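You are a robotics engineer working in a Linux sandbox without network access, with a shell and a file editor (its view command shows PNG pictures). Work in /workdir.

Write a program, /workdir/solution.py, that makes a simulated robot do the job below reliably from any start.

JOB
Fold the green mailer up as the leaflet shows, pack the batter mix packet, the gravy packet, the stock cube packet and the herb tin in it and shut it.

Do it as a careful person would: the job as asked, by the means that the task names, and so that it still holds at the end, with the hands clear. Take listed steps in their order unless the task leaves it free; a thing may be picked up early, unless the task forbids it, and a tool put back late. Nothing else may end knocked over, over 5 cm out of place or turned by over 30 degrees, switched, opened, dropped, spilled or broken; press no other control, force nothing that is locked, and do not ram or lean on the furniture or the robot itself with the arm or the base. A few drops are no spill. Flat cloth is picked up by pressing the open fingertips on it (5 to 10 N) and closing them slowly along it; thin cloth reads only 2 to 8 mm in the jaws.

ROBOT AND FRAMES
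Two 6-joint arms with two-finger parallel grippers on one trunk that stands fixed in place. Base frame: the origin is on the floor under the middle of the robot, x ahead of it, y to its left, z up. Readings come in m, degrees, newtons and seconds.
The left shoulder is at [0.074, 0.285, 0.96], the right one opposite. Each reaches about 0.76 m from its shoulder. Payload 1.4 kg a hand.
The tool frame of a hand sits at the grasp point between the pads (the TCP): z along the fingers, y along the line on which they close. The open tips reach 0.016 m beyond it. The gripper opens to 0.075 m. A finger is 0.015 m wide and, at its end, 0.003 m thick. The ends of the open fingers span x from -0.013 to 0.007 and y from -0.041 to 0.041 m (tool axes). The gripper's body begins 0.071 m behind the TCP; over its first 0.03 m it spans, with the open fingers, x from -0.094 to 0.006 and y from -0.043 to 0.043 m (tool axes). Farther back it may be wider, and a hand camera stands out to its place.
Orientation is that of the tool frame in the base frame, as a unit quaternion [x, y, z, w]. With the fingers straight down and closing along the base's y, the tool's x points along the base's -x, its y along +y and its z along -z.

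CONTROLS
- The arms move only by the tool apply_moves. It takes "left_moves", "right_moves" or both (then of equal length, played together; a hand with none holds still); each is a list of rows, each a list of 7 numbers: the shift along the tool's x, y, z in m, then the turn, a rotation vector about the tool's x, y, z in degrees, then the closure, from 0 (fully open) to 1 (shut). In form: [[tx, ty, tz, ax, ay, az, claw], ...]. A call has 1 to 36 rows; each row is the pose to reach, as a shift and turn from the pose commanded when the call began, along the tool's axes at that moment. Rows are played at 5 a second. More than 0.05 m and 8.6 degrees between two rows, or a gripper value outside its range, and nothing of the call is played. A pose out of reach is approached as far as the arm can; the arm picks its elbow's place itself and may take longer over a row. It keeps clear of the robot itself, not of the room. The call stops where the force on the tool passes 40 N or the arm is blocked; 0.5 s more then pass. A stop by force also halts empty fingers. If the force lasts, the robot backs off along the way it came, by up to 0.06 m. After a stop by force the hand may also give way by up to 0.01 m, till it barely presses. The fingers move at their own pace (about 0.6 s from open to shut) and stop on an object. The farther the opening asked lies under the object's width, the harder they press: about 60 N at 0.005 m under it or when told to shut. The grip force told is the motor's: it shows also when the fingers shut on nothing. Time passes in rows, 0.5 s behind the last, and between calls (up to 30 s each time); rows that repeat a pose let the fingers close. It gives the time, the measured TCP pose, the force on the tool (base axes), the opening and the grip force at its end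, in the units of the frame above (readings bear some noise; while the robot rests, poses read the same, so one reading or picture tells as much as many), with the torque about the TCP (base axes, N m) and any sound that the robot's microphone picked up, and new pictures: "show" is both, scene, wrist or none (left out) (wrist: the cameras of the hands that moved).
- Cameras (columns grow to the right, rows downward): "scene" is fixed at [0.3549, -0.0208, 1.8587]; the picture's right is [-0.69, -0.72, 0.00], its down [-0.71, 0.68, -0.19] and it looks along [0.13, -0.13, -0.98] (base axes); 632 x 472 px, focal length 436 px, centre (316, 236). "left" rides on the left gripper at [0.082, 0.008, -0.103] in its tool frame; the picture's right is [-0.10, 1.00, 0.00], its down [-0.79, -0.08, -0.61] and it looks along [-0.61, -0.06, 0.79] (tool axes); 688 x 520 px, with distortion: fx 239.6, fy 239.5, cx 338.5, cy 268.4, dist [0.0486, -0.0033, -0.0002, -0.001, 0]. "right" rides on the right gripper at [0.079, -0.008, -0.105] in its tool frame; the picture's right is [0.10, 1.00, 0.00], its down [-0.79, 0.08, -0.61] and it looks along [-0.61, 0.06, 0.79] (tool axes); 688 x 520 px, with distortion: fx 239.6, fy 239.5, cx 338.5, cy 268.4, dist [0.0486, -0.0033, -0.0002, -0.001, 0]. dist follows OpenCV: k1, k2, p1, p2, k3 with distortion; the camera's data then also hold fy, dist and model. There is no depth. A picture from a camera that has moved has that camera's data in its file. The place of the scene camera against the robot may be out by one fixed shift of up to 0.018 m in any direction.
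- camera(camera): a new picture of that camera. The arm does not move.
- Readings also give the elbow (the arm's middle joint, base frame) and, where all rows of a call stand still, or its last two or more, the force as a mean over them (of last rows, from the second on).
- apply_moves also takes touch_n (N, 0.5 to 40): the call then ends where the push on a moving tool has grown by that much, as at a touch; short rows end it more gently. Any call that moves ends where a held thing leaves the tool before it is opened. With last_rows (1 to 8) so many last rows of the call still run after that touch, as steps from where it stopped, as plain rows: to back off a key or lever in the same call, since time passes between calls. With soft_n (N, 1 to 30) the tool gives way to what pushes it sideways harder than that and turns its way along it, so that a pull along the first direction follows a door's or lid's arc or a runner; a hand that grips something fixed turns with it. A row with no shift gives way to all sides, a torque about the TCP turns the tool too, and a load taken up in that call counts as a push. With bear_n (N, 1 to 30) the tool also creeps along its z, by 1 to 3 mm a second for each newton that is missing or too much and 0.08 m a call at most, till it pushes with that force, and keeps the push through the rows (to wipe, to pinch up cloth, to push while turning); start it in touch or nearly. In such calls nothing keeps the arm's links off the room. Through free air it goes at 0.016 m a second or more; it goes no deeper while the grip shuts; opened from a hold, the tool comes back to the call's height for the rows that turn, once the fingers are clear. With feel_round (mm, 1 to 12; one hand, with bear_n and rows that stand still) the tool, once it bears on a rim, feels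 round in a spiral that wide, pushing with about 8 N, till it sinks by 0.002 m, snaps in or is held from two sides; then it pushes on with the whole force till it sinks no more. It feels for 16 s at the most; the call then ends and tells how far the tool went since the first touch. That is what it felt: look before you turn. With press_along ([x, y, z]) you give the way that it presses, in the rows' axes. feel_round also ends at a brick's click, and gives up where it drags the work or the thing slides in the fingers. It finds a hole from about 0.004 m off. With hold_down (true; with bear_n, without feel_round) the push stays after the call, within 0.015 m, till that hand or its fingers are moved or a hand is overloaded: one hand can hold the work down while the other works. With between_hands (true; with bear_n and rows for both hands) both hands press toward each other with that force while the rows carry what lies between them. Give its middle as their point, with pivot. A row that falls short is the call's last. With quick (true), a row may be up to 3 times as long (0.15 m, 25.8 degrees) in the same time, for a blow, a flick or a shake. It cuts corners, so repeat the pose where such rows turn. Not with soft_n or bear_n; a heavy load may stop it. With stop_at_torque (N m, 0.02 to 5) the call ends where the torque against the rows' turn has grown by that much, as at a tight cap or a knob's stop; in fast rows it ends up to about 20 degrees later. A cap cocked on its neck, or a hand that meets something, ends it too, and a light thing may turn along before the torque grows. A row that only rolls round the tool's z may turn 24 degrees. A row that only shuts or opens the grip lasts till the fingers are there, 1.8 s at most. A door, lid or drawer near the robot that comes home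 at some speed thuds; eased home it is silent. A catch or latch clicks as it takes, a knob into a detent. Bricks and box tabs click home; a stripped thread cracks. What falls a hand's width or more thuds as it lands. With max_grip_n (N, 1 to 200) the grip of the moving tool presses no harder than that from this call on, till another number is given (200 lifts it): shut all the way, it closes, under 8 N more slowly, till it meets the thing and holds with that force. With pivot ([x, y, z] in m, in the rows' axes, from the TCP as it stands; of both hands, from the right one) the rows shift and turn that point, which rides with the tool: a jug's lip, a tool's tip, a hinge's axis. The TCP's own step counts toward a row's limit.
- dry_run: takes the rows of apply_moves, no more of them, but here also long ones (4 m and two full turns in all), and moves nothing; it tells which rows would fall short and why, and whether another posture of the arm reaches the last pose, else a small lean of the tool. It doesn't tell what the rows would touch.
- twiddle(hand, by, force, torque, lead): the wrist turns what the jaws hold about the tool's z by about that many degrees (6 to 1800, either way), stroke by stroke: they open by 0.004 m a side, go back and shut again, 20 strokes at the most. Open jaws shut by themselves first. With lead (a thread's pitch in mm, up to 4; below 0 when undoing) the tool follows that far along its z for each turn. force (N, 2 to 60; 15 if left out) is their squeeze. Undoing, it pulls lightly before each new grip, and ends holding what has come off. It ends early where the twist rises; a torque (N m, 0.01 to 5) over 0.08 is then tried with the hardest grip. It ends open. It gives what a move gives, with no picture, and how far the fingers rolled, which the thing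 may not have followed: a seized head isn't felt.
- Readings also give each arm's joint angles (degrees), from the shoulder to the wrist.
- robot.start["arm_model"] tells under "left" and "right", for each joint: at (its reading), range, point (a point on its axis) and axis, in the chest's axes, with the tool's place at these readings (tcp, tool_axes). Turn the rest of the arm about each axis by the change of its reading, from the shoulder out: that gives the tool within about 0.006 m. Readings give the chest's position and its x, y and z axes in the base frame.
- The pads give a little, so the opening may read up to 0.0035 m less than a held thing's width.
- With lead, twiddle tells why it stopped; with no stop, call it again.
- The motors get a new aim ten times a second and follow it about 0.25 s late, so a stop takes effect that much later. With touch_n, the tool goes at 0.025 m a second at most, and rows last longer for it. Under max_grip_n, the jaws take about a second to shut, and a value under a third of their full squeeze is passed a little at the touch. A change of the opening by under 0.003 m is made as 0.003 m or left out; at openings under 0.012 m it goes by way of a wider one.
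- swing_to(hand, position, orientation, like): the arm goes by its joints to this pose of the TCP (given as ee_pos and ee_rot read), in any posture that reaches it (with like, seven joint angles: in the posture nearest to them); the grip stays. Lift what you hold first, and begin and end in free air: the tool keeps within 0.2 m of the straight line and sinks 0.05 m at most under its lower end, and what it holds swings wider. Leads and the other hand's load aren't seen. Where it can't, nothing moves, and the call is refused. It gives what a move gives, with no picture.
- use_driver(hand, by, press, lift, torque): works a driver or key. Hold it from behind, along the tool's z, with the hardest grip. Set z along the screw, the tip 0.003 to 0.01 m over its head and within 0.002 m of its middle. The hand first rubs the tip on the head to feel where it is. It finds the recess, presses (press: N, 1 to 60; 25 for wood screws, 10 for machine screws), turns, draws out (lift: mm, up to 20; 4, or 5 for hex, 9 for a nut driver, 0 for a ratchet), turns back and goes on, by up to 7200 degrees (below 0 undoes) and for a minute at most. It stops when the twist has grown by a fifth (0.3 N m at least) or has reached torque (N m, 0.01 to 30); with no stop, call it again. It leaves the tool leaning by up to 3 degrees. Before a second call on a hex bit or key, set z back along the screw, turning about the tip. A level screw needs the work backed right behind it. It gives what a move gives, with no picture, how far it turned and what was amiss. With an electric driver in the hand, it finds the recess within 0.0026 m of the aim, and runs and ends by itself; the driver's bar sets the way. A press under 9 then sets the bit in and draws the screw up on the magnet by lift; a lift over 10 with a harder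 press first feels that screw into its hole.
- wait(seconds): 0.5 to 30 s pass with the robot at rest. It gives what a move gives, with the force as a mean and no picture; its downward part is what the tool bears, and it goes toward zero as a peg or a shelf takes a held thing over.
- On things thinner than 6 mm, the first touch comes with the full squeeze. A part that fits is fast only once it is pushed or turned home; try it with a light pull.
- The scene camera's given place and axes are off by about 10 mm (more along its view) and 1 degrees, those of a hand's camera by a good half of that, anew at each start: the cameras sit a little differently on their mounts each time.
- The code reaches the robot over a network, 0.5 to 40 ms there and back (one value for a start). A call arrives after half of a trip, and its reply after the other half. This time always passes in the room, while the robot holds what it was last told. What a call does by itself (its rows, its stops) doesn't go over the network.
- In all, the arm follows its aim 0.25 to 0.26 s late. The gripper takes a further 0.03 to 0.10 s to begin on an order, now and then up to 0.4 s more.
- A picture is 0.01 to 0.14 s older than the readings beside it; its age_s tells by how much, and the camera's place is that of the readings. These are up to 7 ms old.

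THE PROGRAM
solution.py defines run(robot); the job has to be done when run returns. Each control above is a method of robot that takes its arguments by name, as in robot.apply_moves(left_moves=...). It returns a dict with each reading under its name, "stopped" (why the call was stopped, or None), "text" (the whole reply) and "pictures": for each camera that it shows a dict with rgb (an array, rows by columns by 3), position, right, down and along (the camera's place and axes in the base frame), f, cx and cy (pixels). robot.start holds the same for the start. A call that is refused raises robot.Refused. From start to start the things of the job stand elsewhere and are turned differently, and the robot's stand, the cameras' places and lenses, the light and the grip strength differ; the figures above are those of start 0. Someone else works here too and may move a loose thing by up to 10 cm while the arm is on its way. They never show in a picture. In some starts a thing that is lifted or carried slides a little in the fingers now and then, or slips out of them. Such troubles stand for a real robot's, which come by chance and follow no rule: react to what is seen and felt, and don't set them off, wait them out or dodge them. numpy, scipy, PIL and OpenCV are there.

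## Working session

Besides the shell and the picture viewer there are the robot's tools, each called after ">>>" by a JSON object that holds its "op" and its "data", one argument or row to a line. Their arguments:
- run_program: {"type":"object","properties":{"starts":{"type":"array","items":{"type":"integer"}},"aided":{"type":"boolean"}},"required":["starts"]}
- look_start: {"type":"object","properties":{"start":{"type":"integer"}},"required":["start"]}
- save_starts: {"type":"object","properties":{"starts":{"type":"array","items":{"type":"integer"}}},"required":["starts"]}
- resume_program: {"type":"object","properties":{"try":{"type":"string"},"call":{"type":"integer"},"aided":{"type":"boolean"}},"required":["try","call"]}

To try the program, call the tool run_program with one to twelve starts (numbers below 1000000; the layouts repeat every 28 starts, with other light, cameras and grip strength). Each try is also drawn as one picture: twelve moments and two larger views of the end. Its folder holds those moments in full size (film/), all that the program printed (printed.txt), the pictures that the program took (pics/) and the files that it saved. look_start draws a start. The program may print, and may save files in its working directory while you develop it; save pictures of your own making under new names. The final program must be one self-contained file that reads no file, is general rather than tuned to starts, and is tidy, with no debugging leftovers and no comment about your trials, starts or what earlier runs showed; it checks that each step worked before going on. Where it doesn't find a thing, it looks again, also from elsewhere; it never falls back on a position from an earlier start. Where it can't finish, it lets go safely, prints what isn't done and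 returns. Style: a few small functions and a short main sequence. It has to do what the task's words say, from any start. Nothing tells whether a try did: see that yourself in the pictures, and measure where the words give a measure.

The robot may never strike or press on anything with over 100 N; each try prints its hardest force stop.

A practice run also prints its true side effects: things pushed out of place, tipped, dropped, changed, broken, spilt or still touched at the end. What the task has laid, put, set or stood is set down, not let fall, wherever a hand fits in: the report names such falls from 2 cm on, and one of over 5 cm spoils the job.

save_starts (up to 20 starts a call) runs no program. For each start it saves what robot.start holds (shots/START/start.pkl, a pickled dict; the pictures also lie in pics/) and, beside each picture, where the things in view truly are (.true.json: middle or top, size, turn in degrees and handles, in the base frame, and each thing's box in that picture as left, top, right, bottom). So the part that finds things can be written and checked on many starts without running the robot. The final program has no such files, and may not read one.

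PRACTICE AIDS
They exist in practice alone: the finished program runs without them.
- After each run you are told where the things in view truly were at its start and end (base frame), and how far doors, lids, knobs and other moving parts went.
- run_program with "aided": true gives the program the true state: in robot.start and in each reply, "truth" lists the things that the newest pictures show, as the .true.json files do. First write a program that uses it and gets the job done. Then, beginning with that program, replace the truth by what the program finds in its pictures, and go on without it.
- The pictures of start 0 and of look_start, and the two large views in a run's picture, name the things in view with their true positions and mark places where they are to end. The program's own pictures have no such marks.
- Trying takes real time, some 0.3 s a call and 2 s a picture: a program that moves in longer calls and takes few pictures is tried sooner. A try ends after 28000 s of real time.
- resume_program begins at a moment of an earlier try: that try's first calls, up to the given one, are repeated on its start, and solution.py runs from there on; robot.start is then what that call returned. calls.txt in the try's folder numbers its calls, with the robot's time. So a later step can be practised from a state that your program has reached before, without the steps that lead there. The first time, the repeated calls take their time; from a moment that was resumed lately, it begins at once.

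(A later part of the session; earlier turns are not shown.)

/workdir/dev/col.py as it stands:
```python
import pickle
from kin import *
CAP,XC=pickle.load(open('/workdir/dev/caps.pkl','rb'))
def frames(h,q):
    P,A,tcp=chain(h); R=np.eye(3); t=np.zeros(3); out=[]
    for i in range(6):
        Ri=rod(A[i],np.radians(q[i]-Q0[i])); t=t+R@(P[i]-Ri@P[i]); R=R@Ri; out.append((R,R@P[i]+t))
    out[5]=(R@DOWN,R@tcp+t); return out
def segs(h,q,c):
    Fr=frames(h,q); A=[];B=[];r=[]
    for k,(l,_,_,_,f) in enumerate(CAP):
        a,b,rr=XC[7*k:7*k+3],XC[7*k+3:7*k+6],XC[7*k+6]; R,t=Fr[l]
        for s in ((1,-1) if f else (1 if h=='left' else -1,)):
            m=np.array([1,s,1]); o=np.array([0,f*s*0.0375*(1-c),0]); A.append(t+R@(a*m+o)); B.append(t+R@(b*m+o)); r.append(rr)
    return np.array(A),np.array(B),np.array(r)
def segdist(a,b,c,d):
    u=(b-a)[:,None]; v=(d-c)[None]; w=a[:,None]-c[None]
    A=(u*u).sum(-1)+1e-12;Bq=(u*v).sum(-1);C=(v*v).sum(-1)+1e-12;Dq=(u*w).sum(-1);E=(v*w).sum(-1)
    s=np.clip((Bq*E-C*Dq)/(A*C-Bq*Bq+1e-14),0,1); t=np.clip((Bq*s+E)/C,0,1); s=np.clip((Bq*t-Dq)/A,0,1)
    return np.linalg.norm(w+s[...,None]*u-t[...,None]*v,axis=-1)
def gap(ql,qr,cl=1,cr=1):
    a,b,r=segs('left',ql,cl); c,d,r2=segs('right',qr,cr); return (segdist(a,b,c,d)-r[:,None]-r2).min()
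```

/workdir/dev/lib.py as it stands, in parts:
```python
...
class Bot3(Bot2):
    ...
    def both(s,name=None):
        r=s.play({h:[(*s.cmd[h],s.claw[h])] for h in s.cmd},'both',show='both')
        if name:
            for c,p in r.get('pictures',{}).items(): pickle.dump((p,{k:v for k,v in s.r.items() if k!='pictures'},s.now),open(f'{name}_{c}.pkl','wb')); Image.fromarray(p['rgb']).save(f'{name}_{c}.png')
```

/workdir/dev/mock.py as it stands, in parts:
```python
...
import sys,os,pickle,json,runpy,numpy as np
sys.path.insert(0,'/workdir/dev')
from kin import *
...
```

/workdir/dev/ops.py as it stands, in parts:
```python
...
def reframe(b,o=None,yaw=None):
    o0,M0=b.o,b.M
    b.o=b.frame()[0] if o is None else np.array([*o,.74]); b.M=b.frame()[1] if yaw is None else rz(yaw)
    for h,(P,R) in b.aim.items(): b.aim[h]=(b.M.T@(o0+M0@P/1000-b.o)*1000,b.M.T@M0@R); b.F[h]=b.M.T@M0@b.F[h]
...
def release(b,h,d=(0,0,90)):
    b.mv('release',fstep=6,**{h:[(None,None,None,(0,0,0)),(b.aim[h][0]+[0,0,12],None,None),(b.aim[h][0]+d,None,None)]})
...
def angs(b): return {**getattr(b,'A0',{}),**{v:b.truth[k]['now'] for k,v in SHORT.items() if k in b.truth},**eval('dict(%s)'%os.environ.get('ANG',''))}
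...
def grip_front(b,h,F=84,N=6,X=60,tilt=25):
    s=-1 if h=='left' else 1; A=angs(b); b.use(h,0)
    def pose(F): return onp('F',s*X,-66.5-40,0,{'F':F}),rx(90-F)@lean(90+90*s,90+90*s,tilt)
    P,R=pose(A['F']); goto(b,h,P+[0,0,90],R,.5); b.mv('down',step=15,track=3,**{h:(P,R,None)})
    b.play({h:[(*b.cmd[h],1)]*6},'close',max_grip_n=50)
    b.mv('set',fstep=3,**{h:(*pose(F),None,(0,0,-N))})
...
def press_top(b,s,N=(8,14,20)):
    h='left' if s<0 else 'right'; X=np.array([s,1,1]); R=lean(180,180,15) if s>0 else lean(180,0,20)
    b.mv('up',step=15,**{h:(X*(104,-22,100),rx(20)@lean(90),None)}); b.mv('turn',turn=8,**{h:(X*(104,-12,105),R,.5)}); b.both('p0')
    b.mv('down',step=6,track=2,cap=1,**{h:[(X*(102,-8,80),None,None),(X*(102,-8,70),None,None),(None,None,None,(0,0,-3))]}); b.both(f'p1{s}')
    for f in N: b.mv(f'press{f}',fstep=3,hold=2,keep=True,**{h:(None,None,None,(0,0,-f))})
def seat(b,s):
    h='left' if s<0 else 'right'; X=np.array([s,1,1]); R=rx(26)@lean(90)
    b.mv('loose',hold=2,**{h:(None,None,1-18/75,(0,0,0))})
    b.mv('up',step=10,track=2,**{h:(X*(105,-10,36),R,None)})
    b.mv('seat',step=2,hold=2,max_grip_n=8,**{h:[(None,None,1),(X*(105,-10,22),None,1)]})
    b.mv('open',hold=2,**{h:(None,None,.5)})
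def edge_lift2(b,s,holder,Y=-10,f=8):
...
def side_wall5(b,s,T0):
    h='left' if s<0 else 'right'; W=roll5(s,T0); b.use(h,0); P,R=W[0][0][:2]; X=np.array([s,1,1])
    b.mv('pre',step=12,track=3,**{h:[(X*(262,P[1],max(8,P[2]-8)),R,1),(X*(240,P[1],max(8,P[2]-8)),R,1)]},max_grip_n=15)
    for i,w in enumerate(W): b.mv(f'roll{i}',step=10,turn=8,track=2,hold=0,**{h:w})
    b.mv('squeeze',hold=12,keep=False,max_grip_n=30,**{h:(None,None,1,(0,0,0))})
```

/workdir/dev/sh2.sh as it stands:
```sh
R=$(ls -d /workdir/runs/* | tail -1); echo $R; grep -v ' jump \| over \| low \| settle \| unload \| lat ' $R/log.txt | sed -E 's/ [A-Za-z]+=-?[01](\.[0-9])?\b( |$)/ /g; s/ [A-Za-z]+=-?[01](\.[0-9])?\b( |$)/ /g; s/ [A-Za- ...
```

```bash
cd /workdir; bash dev/sh2.sh 400 | sed -E 's/ [A-Za-z]+=-?0\.[0-9]//g; s/ [LR][FB]e=[0-9.]+//g; s/ R[OTI]=[0-9.]+//g; /both/s/\| [lr]\([^|]*//g'
```

```text
/workdir/runs/076_start21
#387 goto | l(-259 -10.9 87.1) e(3 -1 -3) F(1 -2 0) g0 | M(0 0 2 y-0 t0) F=88 B=89.2  
#391 down | l(-261 -8.9 3.5) e(-1 1 3) F(0 0 7) g0 | M(0 0 2 y-0 t0) F=88  
#392 in | l(-236 -7.7 4.3) e(10 2 1) F(-6 0 0) g0 | r(100 -12.7 67.2) e(-2 -5 -3) F(3 -2 23) g37 | M(0 0 1 y-0 t0) F=88  
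#393 lift4 | l(-230 -7.8 32.2) e(2 2 3) F(-8 2 0) g0 | r(100 -12.7 67.2) e(-2 -5 -3) F(5 -4 22) g37 | M(0 0 1 y-0 t0) F=88 LO=2.3 LT=10.7 LI=10.4  
#394 lift14 | l(-212 -8.1 55.9) e(10 2 5) F(-6 2 3) g0 | r(100 -12.6 67.2) e(-2 -5 -3) F(4 -3 22) g37 | M(0 0 1 y-0 t0) LT=33.9 LI=18  
#395 lift31 | l(-193 -8.4 67.4) e(12 2 3) F(-3 1 2) g0 | r(101 -12.0 67.1) e(-1 -4 -3) F(3 -2 23) g37 | M(0 0 1 y-0 t0) LT=52.4 LI=18  
#396 lift42 | l(-182 -8.4 71.0) e(12 2 3) F(-2 0 2) g0 | r(101 -11.5 67.2) e(-1 -3 -3) F(2 -2 23) g37 | M(0 0 1 y-0 t0) LT=62.6 LI=18  
#397 off | l(-260 -12.9 29.3) e(2 -3 -1) F(1 -1 0) g0 | r(104 -11.2 66.8) e(2 -3 -3) F(-1 -2 23) g37 | M(0 0 2 y-0 t0) F=88.1 LT=29.3 LI=6.3  
#398 both | M(0 0 2 y-0 t0) F=88.1 B=89.2 LT=29.3 LI=6.3  
#401 pre | l(-238 -11.0 15.9) e(2 1 0) F(-2 2 -1) g0 | M(0 0 2 y-0 t0) F=88.1 B=89.2 LT=29.3 LI=6.3  
#409 roll0 | l(-157 -11.3 98.5) e(1 1 2) F(-4 0 1) g0 | M(9 -0 44 y-0 t23) LO=-2.7 LT=40.2 LI=9  
#413 roll1 | l(-97 -10.2 92.8) e(-1 -2 -3) F(0 0 1) g40 | M(35 24 97 y-17 t63) F=88.1 B=88.7  
#417 roll2 | l(-99 -5.1 52.7) e(-6 2 -1) F(-1 0 1) g67 | M(35 24 97 y-17 t63) F=88.1 B=88.7  
#421 roll3 | l(-105 -8.6 17.4) e(0 3 3) F(1 0 0) g29 | M(35 24 97 y-17 t63) F=88.1 B=88.7  
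#422 squeeze | l(-107 -10.0 14.6) e(-1 2 0) F(0 -1 1) g0 | M(35 24 97 y-17 t63) F=88.1 B=88.7  
#423 both | M(35 24 97 y-17 t63) F=88.1 B=88.7  
#424 loose | l(-107 -10.0 14.6) e(-2 2 0) F(0 0 1) g18 | M(35 24 97 y-17 t63) F=88.1 B=88.7  
#426 up | l(-104 -14.3 34.8) e(1 -4 -1) F(0 0 0) g18 | M(35 24 97 y-17 t63) F=88.1 B=88.7  
#427 seat | l(-104 -9.7 23.2) e(1 0 1) F(0 0 2) g0 | M(35 24 97 y-17 t63) F=88.1 B=88.7  
#428 open | l(-104 -9.6 23.2) e(1 0 1) F(0 -1 1) g38 | M(35 24 97 y-17 t63) F=88.1 B=88.7  
#429 both | M(35 24 97 y-17 t63) F=88.1 B=88.7  
#430 release | r(160 -26.9 152.6) e(-2 1 3) F(-2 1 1) g37 | M(33 25 103 y-21 t70) F=88.1 B=88.7 LW=18.8  
```

```bash
cd /workdir; cat > solution.py <<'E'
import sys,time; sys.path.insert(0,'/workdir/dev')
from ops import *
@guard
def run(robot):
    b=Bot3(robot,'/workdir/runs/075_start21/st/386.pkl'); reframe(b)
    release(b,'right',(-20,-30,50)); grip_front(b,'right',F=89,X=45,tilt=30,N=13)
    edge_lift2(b,-1,'right',f=7); b.both('l0')
    if angs(b)['LT']<10: return
    side_wall5(b,-1,angs(b)['LT']); b.both('l1'); seat(b,-1); b.both('l2')
    if angs(b)['LT']+angs(b)['LI']<170: return
    press_top(b,-1,(8,14)); release(b,'left',(-60,-20,80)); b.both('l3')
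E
ANG=F=87,B=77,LW=20,LO=20,RT=90,LT=25,LI=150 python3 dev/mock.py 21 /workdir/runs/075_start21/st/r386.pkl; grep -A1 'IK!\|EXC\|GAP' /tmp/mock/log.txt | head -12 | cut -c1-200
```

```text
mock done 63 calls 77 s
```

>>> {"op": "resume_program", "data": {
  "try": "075_start21",
  "call": 386,
  "aided": true
}}

```text
start 21: the program ran to its end; ended at 635 s after 49 calls; force stops 0; side effects: kit box front is still touched; picture: runs/077_start21/film.png
truly, at the start (base frame, m): green mailer middle [0.414, 0.092, 0.741], turned -101.0 degrees; batter mix packet middle [0.533, -0.244, 0.755], turned -33.0 degrees; green mailer inside top [0.418, 0.091, 0.743], turned -101.0 degrees; gravy packet middle [0.489, -0.304, 0.754], turned -38.0 degrees; stock cube packet middle [0.445, -0.363, 0.753], turned -34.0 degrees; herb tin middle [0.401, -0.423, 0.754], turned -39.0 degrees; green mailer right front ear middle [0.291, -0.021, 0.741], turned to -0.0 degrees (shut 90.0, open 0.0); green mailer front wall middle [0.317, 0.112, 0.741], turned to 0.0 degrees (shut 90.0, open 0.0); green mailer right outer wall middle [0.386, -0.046, 0.741], turned to 0.0 degrees (shut 90.0, open 0.0); green mailer right wall top middle [0.378, -0.081, 0.741], turned to 0.0 degrees (shut 90.0, open 0.0); green mailer right inner wall middle [0.371, -0.116, 0.741], turned to 0.0 degrees (shut 90.0, open 0.0); green mailer right back ear middle [0.483, -0.06, 0.741], turned to 0.0 degrees (shut 90.0, open 0.0); small steel tray middle [0.469, -0.331, 0.746], turned -36.0 degrees; green mailer left front ear middle [0.345, 0.243, 0.741], turned to -0.0 degrees (shut 90.0, open 0.0); green mailer back wall middle [0.511, 0.072, 0.741], turned to -0.0 degrees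 (shut 90.0, open 0.0); green mailer left outer wall middle [0.442, 0.23, 0.741], turned to 0.0 degrees (shut 90.0, open 0.0)
truly, at the end (base frame, m): green mailer middle [0.381, 0.161, 0.742], turned -90.0 degrees; batter mix packet middle [0.533, -0.244, 0.755], turned -33.0 degrees; green mailer inside top [0.385, 0.161, 0.744], turned -90.0 degrees; gravy packet middle [0.489, -0.304, 0.754], turned -38.0 degrees; stock cube packet middle [0.445, -0.363, 0.753], turned -34.0 degrees; herb tin middle [0.401, -0.423, 0.754], turned -39.0 degrees; green mailer left front ear middle [0.344, 0.267, 0.773], turned to 87.0 degrees (shut 90.0, open 0.0); green mailer left outer wall middle [0.38, 0.301, 0.748], turned to 10.7 degrees (shut 90.0, open 0.0); green mailer front wall middle [0.314, 0.16, 0.774], turned to 90.6 degrees (shut 90.0, open 0.0); green mailer left back ear middle [0.417, 0.266, 0.774], turned to 89.5 degrees (shut 90.0, open 0.0); green mailer left wall top middle [0.38, 0.335, 0.757], turned to 43.8 degrees (shut 90.0, open 0.0); green mailer right inner wall middle [0.38, 0.059, 0.776], turned to 99.0 degrees (shut 90.0, open 0.0); green mailer right wall top middle [0.38, 0.055, 0.808], turned to 80.3 degrees (shut 90.0, open 0.0); green mailer right outer wall middle [0.381, 0.052, 0.775], turned to 89.7 degrees (shut 90.0, open 0.0); green mailer left inner wall middle [0.38, 0.355, 0.786], turned to -0.1 degrees (shut 90.0, open 0.0); green mailer left lid wing middle [0.439, 0.28, 0.874], turned to 25.8 degrees (shut 90.0, open 0.0)
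truly, parts that move: green mailer right front ear turns from 90 (shut) to 0 (open) degrees: -0 at the start, -0 to 89.6 on the way, 89.6 at the end; green mailer front wall turns from 90 (shut) to 0 (open) degrees: 0 at the start, 0 to 90.8 on the way, 90.6 at the end; green mailer right outer wall turns from 90 (shut) to 0 (open) degrees: 0 at the start, 0 to 89.7 on the way, 89.7 at the end; green mailer right wall top turns from 90 (shut) to 0 (open) degrees: 0 at the start, 0 to 80.3 on the way, 80.3 at the end; green mailer right inner wall turns from 90 (shut) to 0 (open) degrees: 0 at the start, 0 to 99 on the way, 99 at the end; green mailer right back ear turns from 90 (shut) to 0 (open) degrees: 0 at the start, 0 to 89.6 on the way, 89.6 at the end; green mailer left front ear turns from 90 (shut) to 0 (open) degrees: -0 at the start, -0 to 90.9 on the way, 87 at the end; green mailer back wall turns from 90 (shut) to 0 (open) degrees: -0 at the start, -0 to 89.2 on the way, 89.2 at the end
```

```bash
cd /workdir; bash dev/sh2.sh 400 | sed -E 's/ [A-Za-z]+=-?0\.[0-9]//g; s/ [LR][FB]e=[0-9.]+//g; s/ R[OTI]=[0-9.]+//g; /both/s/\| [lr]\([^|]*//g'
```

```text
/workdir/runs/077_start21
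#387 release | r(85 -40.3 116.3) e(3 -2 -4) F(1 0 -1) g37 | M(0 0 1 y-0 t0) F=88 LW=18.7  
#388 goto | r(47 -66.6 129.6) e(2 1 -2) F(-1 2 0) g37 | M(0 0 1 y-0 t0) F=88 LW=18.7  
#391 down | r(43 -67.6 41.0) e(-2 0 0) F(0 0 0) g37 | M(0 0 1 y-0 t0) F=88 B=89.2 LW=18.7  
#392 close | r(42 -67.3 41.2) e(-3 1 0) F(-1 0 1) g2 | M(0 4 2 y1 t0) F=88.2 B=89.2 LW=18.7  
#393 set | r(46 -68.2 37.4) e(1 -1 -4) F(3 -1 15) g2 | M(0 3 2 y-0 t0) F=88.7 B=89.2 LW=18.7  
#394 goto | l(-260 -11.5 87.1) e(2 -1 -3) F(1 -2 0) g0 | M(0 3 2 y-0 t0) F=88.7 B=89.2  
#398 down | l(-262 -7.0 3.4) e(-2 3 3) F(-1 2 10) g0 | M(0 3 2 y-0 t0) F=88.8 B=89.2  
#399 in | l(-236 -6.9 4.2) e(10 3 1) F(-5 2 1) g0 | r(43 -69.4 38.4) e(-2 -2 -3) F(5 -1 14) g2 | M(0 3 2 y-0 t0) F=88.9  
#400 lift4 | l(-231 -6.6 32.1) e(1 3 3) F(-6 1 -1) g0 | r(43 -69.3 38.4) e(-2 -2 -3) F(4 -1 14) g2 | M(0 3 2 y-0 t0) F=88.9 LO=4 LT=8.9 LI=8.6  
#401 lift14 | l(-221 -6.7 52.9) e(1 3 2) F(-6 0 2) g0 | r(43 -69.3 38.4) e(-2 -2 -3) F(5 0 14) g2 | M(0 3 2 y-0 t0) F=88.9 LO=6.6 LT=18 LI=14.7  
#402 lift31 | l(-193 -7.5 67.8) e(13 3 3) F(-3 2 3) g0 | r(43 -69.3 38.4) e(-2 -2 -3) F(2 -1 14) g2 | M(0 3 2 y-0 t0) F=89 LT=55.7 LI=14.9  
#403 lift42 | l(-183 -7.6 71.0) e(12 2 3) F(-2 1 1) g0 | r(43 -69.3 38.2) e(-2 -2 -3) F(4 -1 14) g2 | M(0 3 2 y-0 t0) F=89 LT=65.6 LI=13.6  
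#404 off | l(-261 -10.4 28.3) e(1 0 -2) F(2 -2 1) g0 | r(46 -69.3 37.6) e(1 -2 -4) F(1 -1 13) g2 | M(0 3 2 y-0 t0) F=89.1 B=89.2 LT=31.2  
#405 both | M(0 3 2 y-0 t0) F=89.1 B=89.2 LT=31.2  
#408 pre | l(-239 -9.1 19.6) e(1 3 3) F(-1 2 -2) g0 | M(0 3 2 y-0 t0) F=89.1 B=89.2 LT=31.2  
#415 roll0 | l(-157 -11.9 96.2) e(1 0 0) F(-2 0 1) g0 | M(0 3 2 y-0 t0) F=89.1 LW=18.7 LO=24.2 LT=62.5 LI=9.1  
#419 roll1 | l(-101 -7.3 94.8) e(-5 1 -1) F(-1 0 0) g40 | M(0 3 2 y-0 t0) F=89.1 LW=24.9 LO=25.5 LT=94 LI=9.9  
#423 roll2 | l(-96 -7.1 52.5) e(-3 0 -1) F(-1 0 1) g64 | M(0 3 2 y-0 t0) F=89.1 LW=24.9 LO=10.7 LT=43.8  
#427 roll3 | l(-106 -7.7 16.6) e(0 4 2) F(0 0 1) g23 | M(0 4 2 y-0 t0) F=89.1 LO=10.7 LT=43.8  
#428 squeeze | l(-104 -8.1 16.6) e(1 4 2) F(1 0 2) g2 | M(0 4 2 y-0 t0) F=89.1 LO=10.7 LT=43.8  
#429 both | M(0 4 2 y-0 t0) F=89.1 LW=25.8 LO=10.7 LT=43.8  
#430 loose | l(-105 -8.8 15.2) e(1 3 0) F(-1 -1 0) g18 | M(0 4 2 y-0 t0) F=89.1 LW=25.8 LO=10.7 LT=43.8  
#432 up | l(-104 -14.8 32.4) e(1 -5 -4) F(1 0 -2) g18 | M(0 4 2 y-0 t0) F=89.1 LW=25.8 LO=10.7 LT=43.8  
#433 seat | l(-104 -11.9 31.6) e(1 -2 10) F(0 -7 20) g2 | M(0 4 2 y-0 t0) F=90.8 LW=25.8 LO=10.7 LT=43.8  
#434 open | l(-105 -11.6 19.4) e(0 -2 -3) F(0 0 1) g37 | M(0 4 2 y-0 t1) F=90.6 LW=25.8 LO=10.7 LT=43.8  
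#435 both | M(0 4 2 y-0 t1) F=90.6 LW=25.8 LO=10.7 LT=43.8  
```

```bash
cd /workdir; ls; ls dev; wc -l dev/*.py; cat solution.py
```

```text
dev
pics
runs
shots
solution.py
start0
view
__pycache__
best.pkl
boxm.py
cam.py
capfit.py
caps.pkl
col.py
dry.pkl
errfit.py
fit0.py
jl.py
kin.py
layouts.pkl
lib.py
mock.py
mont.py
ops.py
plan.py
poses.pkl
refine.py
sh2.sh
show.sh
   59 dev/boxm.py
   19 dev/cam.py
   69 dev/capfit.py
   22 dev/col.py
   28 dev/errfit.py
   50 dev/fit0.py
   10 dev/jl.py
   46 dev/kin.py
  253 dev/lib.py
   41 dev/mock.py
   15 dev/mont.py
  304 dev/ops.py
  103 dev/plan.py
   17 dev/refine.py
 1036 total
import sys,time; sys.path.insert(0,'/workdir/dev')
from ops import *
@guard
def run(robot):
    b=Bot3(robot,'/workdir/runs/075_start21/st/386.pkl'); reframe(b)
    release(b,'right',(-20,-30,50)); grip_front(b,'right',F=89,X=45,tilt=30,N=13)
    edge_lift2(b,-1,'right',f=7); b.both('l0')
    if angs(b)['LT']<10: return
    side_wall5(b,-1,angs(b)['LT']); b.both('l1'); seat(b,-1); b.both('l2')
    if angs(b)['LT']+angs(b)['LI']<170: return
    press_top(b,-1,(8,14)); release(b,'left',(-60,-20,80)); b.both('l3')
```

```bash
cd /workdir; cat dev/lib.py
```

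```text
import numpy as np, pickle, os
from PIL import Image
from kin import *
from col import gap
SHORT={'front wall':'F','back wall':'B','lid':'Lid','tuck flap':'Tuck','left lid wing':'LW','right lid wing':'RW',
 'left front ear':'LFe','right front ear':'RFe','left back ear':'LBe','right back ear':'RBe','left outer wall':'LO','right outer wall':'RO',
 'left wall top':'LT','right wall top':'RT','left inner wall':'LI','right inner wall':'RI'}
LOG=open('log.txt','a')
def log(*a): print(*a,file=LOG,flush=True)
class Bot:
    def __init__(s,robot,state=None):
        s.robot=robot; s.r=robot.start; s.n=0
        s.cmd={h:s.pose(h) for h in('left','right')}
        s.claw={h:1-min(1,s.r[h+'_finger_gap']/0.075) for h in('left','right')}
        s.truth={}; s.upd(robot.start)
        if state: s.cmd,s.claw=pickle.load(open(state,'rb'))
    def upd(s,r):
        if 'clock' in r: s.r=r
        s.now={t['name'].replace('green mailer ',''):t for t in r.get('truth',[])}
        s.truth.update(s.now)
    def resync(s):
        for h in s.cmd: s.cmd[h]=s.pose(h)
    def count(s):
        s.n+=1; os.makedirs('st',exist_ok=True); pickle.dump((s.cmd,s.claw),open(f'st/{s.n}.pkl','wb'))
    def pose(s,h): return np.array(s.r[h+'_ee_pos']),Rot.from_quat(s.r[h+'_ee_rot']).as_matrix()
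    def angles(s): return ' '.join(f"{v}={s.now[k]['now']:g}" for k,v in SHORT.items() if k in s.now and abs(s.now[k]['now'])>0.15)
    def frame(s):
        m=s.truth['green mailer']; return np.array([m['centre'][0],m['centre'][1],0.74]),rz(m['yaw'])
    def report(s,tag,hands):
        o,M=s.frame() if 'green mailer' in s.truth else (np.zeros(3),np.eye(3))
        t=f"#{s.n} {tag} t={s.r['clock']:.0f}"
        for h in hands:
            p,R=s.pose(h); e=M.T@(p-s.cmd[h][0])*1000
            t+=f" | {h[0]} m{np.round(M.T@(p-o)*1000).astype(int).tolist()} e{np.round(e).astype(int).tolist()} F{np.round(M.T@s.r[h+'_contact_force']).astype(int).tolist()} g{s.r[h+'_finger_gap']*1000:.0f}"
        m=s.truth.get('green mailer')
        if m: t+=f" | M{m['centre']} {m['yaw']:.0f} {m['tilt']}"
        log(t,'|',s.angles(),('STOP '+str(s.r['stopped'])) if s.r['stopped'] else '',[f'{k}:{v}' for k,v in s.r.items() if 'sound' in k or 'heard' in k] or '')
    def fill(s,paths):
        out={h:[] for h in paths}; cur={h:s.cmd[h] for h in paths}
        for rows in zip(*paths.values()):
            d={h:Rot.from_matrix(cur[h][1].T@r[1]).as_rotvec(degrees=True) for h,r in zip(paths,rows)}
            n=int(1+max(max(np.linalg.norm(r[0]-cur[h][0])/.045,np.linalg.norm(d[h])/8) for h,r in zip(paths,rows)))
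            for h,r in zip(paths,rows):
                out[h]+=[(cur[h][0]+k/n*(r[0]-cur[h][0]),cur[h][1]@rv(d[h]*k/n),r[2]) for k in range(1,n+1)]; cur[h]=r[:2]
        return out
    def play(s,paths,tag='',**kw):
        "paths: hand -> list of (p,R,claw), all equally long"
        paths=s.fill(paths); n=len(next(iter(paths.values()))); show=kw.pop('show',None)
        for a in range(0,n,36):
            args={}
            for h,P in paths.items():
                p0,R0=s.cmd[h]
                args[h+'_moves']=[[*map(float,R0.T@(p-p0)),*map(float,Rot.from_matrix(R0.T@R).as_rotvec(degrees=True)),float(c)] for p,R,c in P[a:a+36]]
            if show and a+36>=n: args['show']=show
            r=s.robot.apply_moves(**args,**kw); s.upd(r)
            for h,P in paths.items():
                p,R,c=P[a:a+36][-1]; s.cmd[h]=(p,R); s.claw[h]=c
            short=[f'{k[:5]}: {v}' for k,v in r.items() if 'out of reach' in k]
            if short: log('   SHORT!',short)
            if r['stopped'] or short: s.resync()
            g=gap(q6(r,'left'),q6(r,'right'),s.claw['left'],s.claw['right'])
            if g<0.012: log('   GAP!',round(g*1000))
            s.count(); s.report(tag,paths)
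            if r['stopped']: break
        return r
    def go(s,tag='',step=0.03,turn=7,hold=0,left=None,right=None,**kw):
        "left/right: list of waypoints (p,R,claw), None keeps; lists equally long"
        W={h:w if isinstance(w,list) else [w] for h,w in(('left',left),('right',right)) if w is not None}
        cur={h:(*s.cmd[h],s.claw[h]) for h in W}; paths={h:[] for h in W}
        for i in range(max(len(w) for w in W.values())):
            tg={h:tuple(c if v is None else v for v,c in zip(w[min(i,len(w)-1)],cur[h])) for h,w in W.items()}
            d={h:Rot.from_matrix(cur[h][1].T@tg[h][1]).as_rotvec(degrees=True) for h in W}
            n=int(np.ceil(max([1]+[max(np.linalg.norm(np.array(tg[h][0])-cur[h][0])/step,np.linalg.norm(d[h])/turn) for h in W])-1e-6))
            for h in W:
                for k in range(1,n+1):
                    f=k/n; paths[h].append((cur[h][0]+f*(np.array(tg[h][0])-cur[h][0]),cur[h][1]@rv(f*d[h]),cur[h][2]+f*(tg[h][2]-cur[h][2])))
                cur[h]=paths[h][-1]
        for h in W: paths[h]+=[paths[h][-1]]*hold
        return s.play(paths,tag,**kw)
    def swing(s,h,p,R,tag='swing',**kw):
        r=s.robot.swing_to(hand=h,position=list(map(float,p)),orientation=list(map(float,Rot.from_matrix(R).as_quat())),**kw); s.upd(r)
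        s.cmd[h]=(np.array(p,float),R); s.count(); s.report(tag,[h]); return r
    def wait(s,t,tag='wait'):
        r=s.robot.wait(seconds=t); s.upd(r); s.count(); s.report(tag,['left','right']); return r
    def pic(s,c,name=None):
        r=s.robot.camera(camera=c); s.upd(r); s.count(); p=r['pictures'][c]
        log(f'#{s.n} pic {c} {name or ""} |',s.angles())
        if name: pickle.dump((p,s.r,s.now),open(name+'.pkl','wb')); Image.fromarray(p['rgb']).save(name+'.png')
        return p
def toolR(M,roll,az,tilt):
    "roll: heading of the hypotenuse side (deg, mailer frame, 90=+Y); lean: tip points toward az by tilt"
    return M@rv(np.cross([0,0,-1],[np.cos(np.radians(az)),np.sin(np.radians(az)),0])*tilt)@rz(roll)@DOWN
def tip(P,R,y=0): return P-R@np.array([-0.003,y,0.016])
def clear(h,q):
    p,R,ps,ax=fk(h,q,True)
    S=[(ps[3],.045),(ps[4],.04),(ps[5],.04),(p+R@[-.044,0,-.12],.04),(p+R@[-.08,.03,-.085],.02),(p+R@[-.08,-.03,-.085],.02),(p+R@[-.01,.03,-.085],.02),(p+R@[-.01,-.03,-.085],.02),(p+R@[.088,0,-.11],.032)]
    return min(np.linalg.norm(np.maximum(0,np.maximum(np.array([-.07,-.43,.84])-c,c-np.array([.17,.43,.89]))))-r for c,r in S)
def fric(h,q): return np.array([.35,.5+.09*abs(grav(h,q)[1]),.6,.7,.65,.6])
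CAL21={'left':(np.array([0.72,-5.33,3.98,-4.49,0.81,-0.48]),np.array([0,.25,.05,.07,.94,.24])),
       'right':(np.array([-0.48,2.11,-2.56,2.8,0.49,-1.44]),np.array([0,-.04,.02,.66,-.18,.02]))}
TIP=np.array([-0.003,0,0.016])
def lean(roll,az=0,tilt=0): return toolR(np.eye(3),roll,az,tilt)
class Bot2(Bot):
    "works in the mailer frame, in mm, with the fingertip's true place"
    def __init__(s,robot,state=None,cal=CAL21):
        Bot.__init__(s,robot); s.cal=cal; s.o,s.M=s.frame()
        s.q={h:q6(s.r,h) for h in cal}; s.dir={h:np.zeros(6) for h in cal}; s.aim={h:s.tipm(h) for h in cal}; s.ff=1
        if state:
            s.cmd,s.claw,s.q,s.dir,s.aim,s.o,s.M=pickle.load(open(state,'rb')); s.n=int(os.path.basename(state)[:-4])
    def count(s):
        s.n+=1; os.makedirs('st',exist_ok=True); pickle.dump((s.cmd,s.claw,s.q,s.dir,s.aim,s.o,s.M),open(f'st/{s.n}.pkl','wb'))
        pickle.dump({k:v for k,v in s.r.items() if k!='pictures'},open(f'st/r{s.n}.pkl','wb'))
    def resync(s):
        for h in s.cmd: s.cmd[h]=s.pose(h); s.q[h]=q6(s.r,h); s.dir[h]=np.zeros(6); s.aim[h]=s.tipm(h)
    def dq(s,h,q): return s.cal[h][0]+s.cal[h][1]*grav(h,q)
    def tipm(s,h):
        q=ik(h,*s.pose(h),q6(s.r,h))[0]; p,R=fk(h,q+s.dq(h,q)); return s.M.T@(p+R@TIP-s.o)*1000,s.M.T@R
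    def solve(s,h,P,R,q):
        R=s.M@R; qt,e=ik(h,s.o+s.M@np.array(P)/1000-R@TIP,R,None if q is None else q+s.dq(h,q))
        q=qt-s.cal[h][0]; q=qt-s.dq(h,q)
        if e>1e-3 or np.any(q<LO+1) or np.any(q>HI-1): log('   IK!',h,np.round(P),round(e,4),q.round())
        c=clear(h,qt)
        if c<0.01: log('   PLATFORM!',h,np.round(P),round(c,3))
        return q
    def report(s,tag,hands):
        t=f"#{s.n} {tag}"
        for h in hands:
            P,R=s.tipm(h); e=P-s.aim[h][0]; er=Rot.from_matrix(R@s.aim[h][1].T).as_rotvec(degrees=True)
            f=lambda v:' '.join(str(int(round(x))) for x in v)
            t+=f" | {h[0]}({f(P)}) e({f(e)}) r({f(er)}) F({f(s.M.T@s.r[h+'_contact_force'])}) g{s.r[h+'_finger_gap']*1000:.0f}"
        m=s.now.get('green mailer')
        if m:
            d=s.M.T@(np.array(m['centre'])-s.o)*1000; y=m['yaw']-np.degrees(np.arctan2(s.M[1,0],s.M[0,0]))
            t+=f" | M({d[0]:.0f} {d[1]:.0f} {d[2]:.0f} y{y:.0f} t{m['tilt']})"
        log(t,s.angles(),('STOP '+str(s.r['stopped'])) if s.r['stopped'] else '',[f'{k}:{v}' for k,v in s.r.items() if 'sound' in k or 'heard' in k] or '')
    def mv(s,tag='',step=25,turn=5,hold=1,left=None,right=None,**kw):
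        W={h:w if isinstance(w,list) else [w] for h,w in(('left',left),('right',right)) if w is not None}
        cur={h:(*s.aim[h],s.claw[h]) for h in W}; paths={h:[] for h in W}
        for i in range(max(len(w) for w in W.values())):
            tg={h:tuple(c if v is None else v for v,c in zip(w[min(i,len(w)-1)],cur[h])) for h,w in W.items()}
            d={h:Rot.from_matrix(cur[h][1].T@tg[h][1]).as_rotvec(degrees=True) for h in W}
            n=int(np.ceil(max([1]+[max(np.linalg.norm(np.array(tg[h][0])-cur[h][0])/step,np.linalg.norm(d[h])/turn) for h in W])-1e-6))
            for h in W:
                for k in range(1,n+1):
                    f=k/n; paths[h].append((cur[h][0]+f*(np.array(tg[h][0])-cur[h][0]),cur[h][1]@rv(f*d[h]),cur[h][2]+f*(tg[h][2]-cur[h][2])))
                cur[h]=paths[h][-1]
        rows={}
        for h in W:
            rows[h]=[]
            for P,R,c in paths[h]+[paths[h][-1]]*hold:
                q=s.solve(h,P,R,s.q[h]); s.dir[h]=np.clip(s.dir[h]+np.clip((q-s.q[h])/0.3,-1,1),-1,1); s.q[h]=q
                g=np.abs(grav(h,q)); fr=fric(h,q)
                rows[h].append((*fk(h,np.clip(q+s.ff*fr*s.dir[h],LO,HI)),c))
            s.aim[h]=cur[h][:2]
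        return s.play(rows,tag,**kw)
    def settle(s,*hands,n=3,tol=1.0):
        for it in range(n):
            rows={}
            for h in hands:
                if np.linalg.norm(s.tipm(h)[0]-s.aim[h][0])<tol: continue
                q=ik(h,*s.pose(h),q6(s.r,h))[0]; qc=ik(h,*s.cmd[h],q)[0]; e=s.q[h]-q; fr=fric(h,q)
                new=np.where(np.sign(e)*(qc-q)>0.6*fr,qc+e,s.q[h]+0.9*fr*np.sign(e)); new=np.where(abs(e)<0.12,qc,new)
                s.dir[h]=np.where(abs(e)<0.12,s.dir[h],np.sign(e)); rows[h]=[(*fk(h,new),s.claw[h])]
            if not rows: break
            s.play(rows,'settle')
    def force(s,h): return s.M.T@np.array(s.r.get(h+'_mean force',s.r[h+'_contact_force']))
    def land(s,h,f=3,dz=1.5,zmin=-25):
        while s.force(h)[2]<f and s.aim[h][0][2]>zmin:
            s.mv('land',hold=2,**{h:(s.aim[h][0]-[0,0,dz],None,None)})
    def jump(s,h,P,R,tag='jump'):
        q=s.solve(h,P,R,None); s.q[h]=q; s.dir[h]=np.zeros(6); s.aim[h]=(np.array(P,float),R)
        return s.swing(h,*fk(h,q),tag,like=list(map(float,np.insert(q,2,0))))
def cosd(a): return np.cos(np.radians(a))
def sind(a): return np.sin(np.radians(a))
KP=np.array([80,80,80,10,10,10.])
class Bot3(Bot2):
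    "adds a working point on the tool (pt) and a force fed forward there (F), both per hand"
    def __init__(s,robot,state=None,cal=CAL21):
        s.pt={h:TIP.copy() for h in cal}; s.F={h:np.zeros(3) for h in cal}; s.I={h:np.zeros(6) for h in cal}; s.quiet=False
        Bot2.__init__(s,robot,None,cal)
        if state:
            s.__dict__.update(pickle.load(open(state,'rb')))
    def count(s):
        s.n+=1; os.makedirs('st',exist_ok=True)
        pickle.dump({k:getattr(s,k) for k in 'cmd claw q dir aim o M n pt F I'.split()},open(f'st/{s.n}.pkl','wb'))
        pickle.dump({k:v for k,v in s.r.items() if k!='pictures'},open(f'st/r{s.n}.pkl','wb'))
    def resync(s):
        Bot2.resync(s)
        for h in s.F: s.F[h]=np.zeros(3); s.I[h]=np.zeros(6)
    def use(s,h,y=0,x=-3,z=16):
        new=np.array([x,y,z])/1000; P,R=s.aim[h]; s.aim[h]=(P+R@(new-s.pt[h])*1000,R); s.pt[h]=new
    def tipm(s,h):
        q=ik(h,*s.pose(h),q6(s.r,h))[0]; p,R=fk(h,q+s.dq(h,q)); return s.M.T@(p+R@s.pt[h]-s.o)*1000,s.M.T@R
    def solve(s,h,P,R,q):
        R=s.M@R; qt,e=ik(h,s.o+s.M@np.array(P)/1000-R@s.pt[h],R,None if q is None else q+s.dq(h,q))
        q=qt-s.cal[h][0]; q=qt-s.dq(h,q)
        if e>1e-3 or np.any(q<LO+1) or np.any(q>HI-1): log('   IK!',h,np.round(P),round(e,4),q.round())
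        c=clear(h,qt)
        if c<0.01: log('   PLATFORM!',h,np.round(P),round(c,3))
        return q
    def dforce(s,h,q,F):
        p,R,ps,ax=fk(h,q,True); return np.degrees(np.cross(ax,p+R@s.pt[h]-ps)@(s.M@F)/KP)
    def mv(s,tag='',step=25,turn=5,hold=1,left=None,right=None,fstep=1.5,track=0,gain=.7,cap=4,keep=False,verbose=False,**kw):
        "waypoints (P,R,claw[,F])"
        W={h:w if isinstance(w,list) else [w] for h,w in(('left',left),('right',right)) if w is not None}
        cur={h:(*s.aim[h],s.claw[h],s.F[h]) for h in W}; paths={h:[] for h in W}
        for i in range(max(len(w) for w in W.values())):
            tg={h:tuple(c if v is None else np.array(v,float) for v,c in zip((*w[min(i,len(w)-1)],None),cur[h])) for h,w in W.items()}
            d={h:Rot.from_matrix(cur[h][1].T@tg[h][1]).as_rotvec(degrees=True) for h in W}
            n=int(np.ceil(max([1]+[max(np.linalg.norm(tg[h][0]-cur[h][0])/step,np.linalg.norm(d[h])/turn,np.linalg.norm(tg[h][3]-cur[h][3])/fstep) for h in W])-1e-6))
            for h in W:
                c,t=cur[h],tg[h]
                for k in range(1,n+1):
                    f=k/n; paths[h].append((c[0]+f*(t[0]-c[0]),c[1]@rv(f*d[h]),c[2]+f*(t[2]-c[2]),c[3]+f*(t[3]-c[3])))
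                cur[h]=paths[h][-1]
        for h in W: paths[h]+=[paths[h][-1]]*hold
        n=len(paths[h]); chunk=track or n
        for a in range(0,n,chunk):
            rows={}
            for h in W:
                rows[h]=[]
                if not track and not keep: s.I[h]=np.zeros(6)
                for P,R,c,F in paths[h][a:a+chunk]:
                    q=s.solve(h,P,R,s.q[h]); s.dir[h]=np.clip(s.dir[h]+np.clip((q-s.q[h])/0.3,-1,1),-1,1); s.q[h]=q
                    qc=np.clip(q+s.ff*fric(h,q)*s.dir[h]+s.dforce(h,q,F)+s.I[h],LO,HI)
                    if clear(h,qc)<0.005: log('   PLATFORM cmd!',h,np.round(P))
                    rows[h].append((*fk(h,qc),c))
                s.aim[h]=(P,R); s.F[h]=F
            s.quiet=a+chunk<n and not verbose
            r=s.play(rows,tag,**kw); s.quiet=False
            if r['stopped']: break
            if track:
                for h in W:
                    q=ik(h,*s.pose(h),q6(s.r,h))[0]; p,R,ps,ax=fk(h,q,True)
                    lim=np.degrees(cap*np.linalg.norm(np.cross(ax,p+R@s.pt[h]-ps),axis=1)/KP)+.7
                    s.I[h]=np.clip(s.I[h]+gain*(s.q[h]-q),-lim,lim)
        return r
    def report(s,tag,hands):
        if s.quiet and not s.r['stopped']: return
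        t=f"#{s.n} {tag}"
        for h in hands:
            P,R=s.tipm(h); e=P-s.aim[h][0]; er=Rot.from_matrix(R@s.aim[h][1].T).as_rotvec(degrees=True)
            f=lambda v:' '.join(str(int(round(x))) for x in v)
            t+=f" | {h[0]}({P[0]:.0f} {P[1]:.1f} {P[2]:.1f}) e({f(e)}) r({f(er)}) F({f(s.M.T@s.r[h+'_contact_force'])}) g{s.r[h+'_finger_gap']*1000:.0f}"
        m=s.now.get('green mailer')
        if m:
            d=s.M.T@(np.array(m['centre'])-s.o)*1000; y=m['yaw']-np.degrees(np.arctan2(s.M[1,0],s.M[0,0]))
            t+=f" | M({d[0]:.0f} {d[1]:.0f} {d[2]:.0f} y{y:.0f} t{m['tilt']})"
        log(t,s.angles(),('STOP '+str(s.r['stopped'])) if s.r['stopped'] else '',[l for l in s.r.get('text','').split('\n') if 'click' in l or 'thud' in l or 'sound' in l or 'heard' in l] or '')
    def both(s,name=None):
        r=s.play({h:[(*s.cmd[h],s.claw[h])] for h in s.cmd},'both',show='both')
        if name:
            for c,p in r.get('pictures',{}).items(): pickle.dump((p,{k:v for k,v in s.r.items() if k!='pictures'},s.now),open(f'{name}_{c}.pkl','wb')); Image.fromarray(p['rgb']).save(f'{name}_{c}.png')
```

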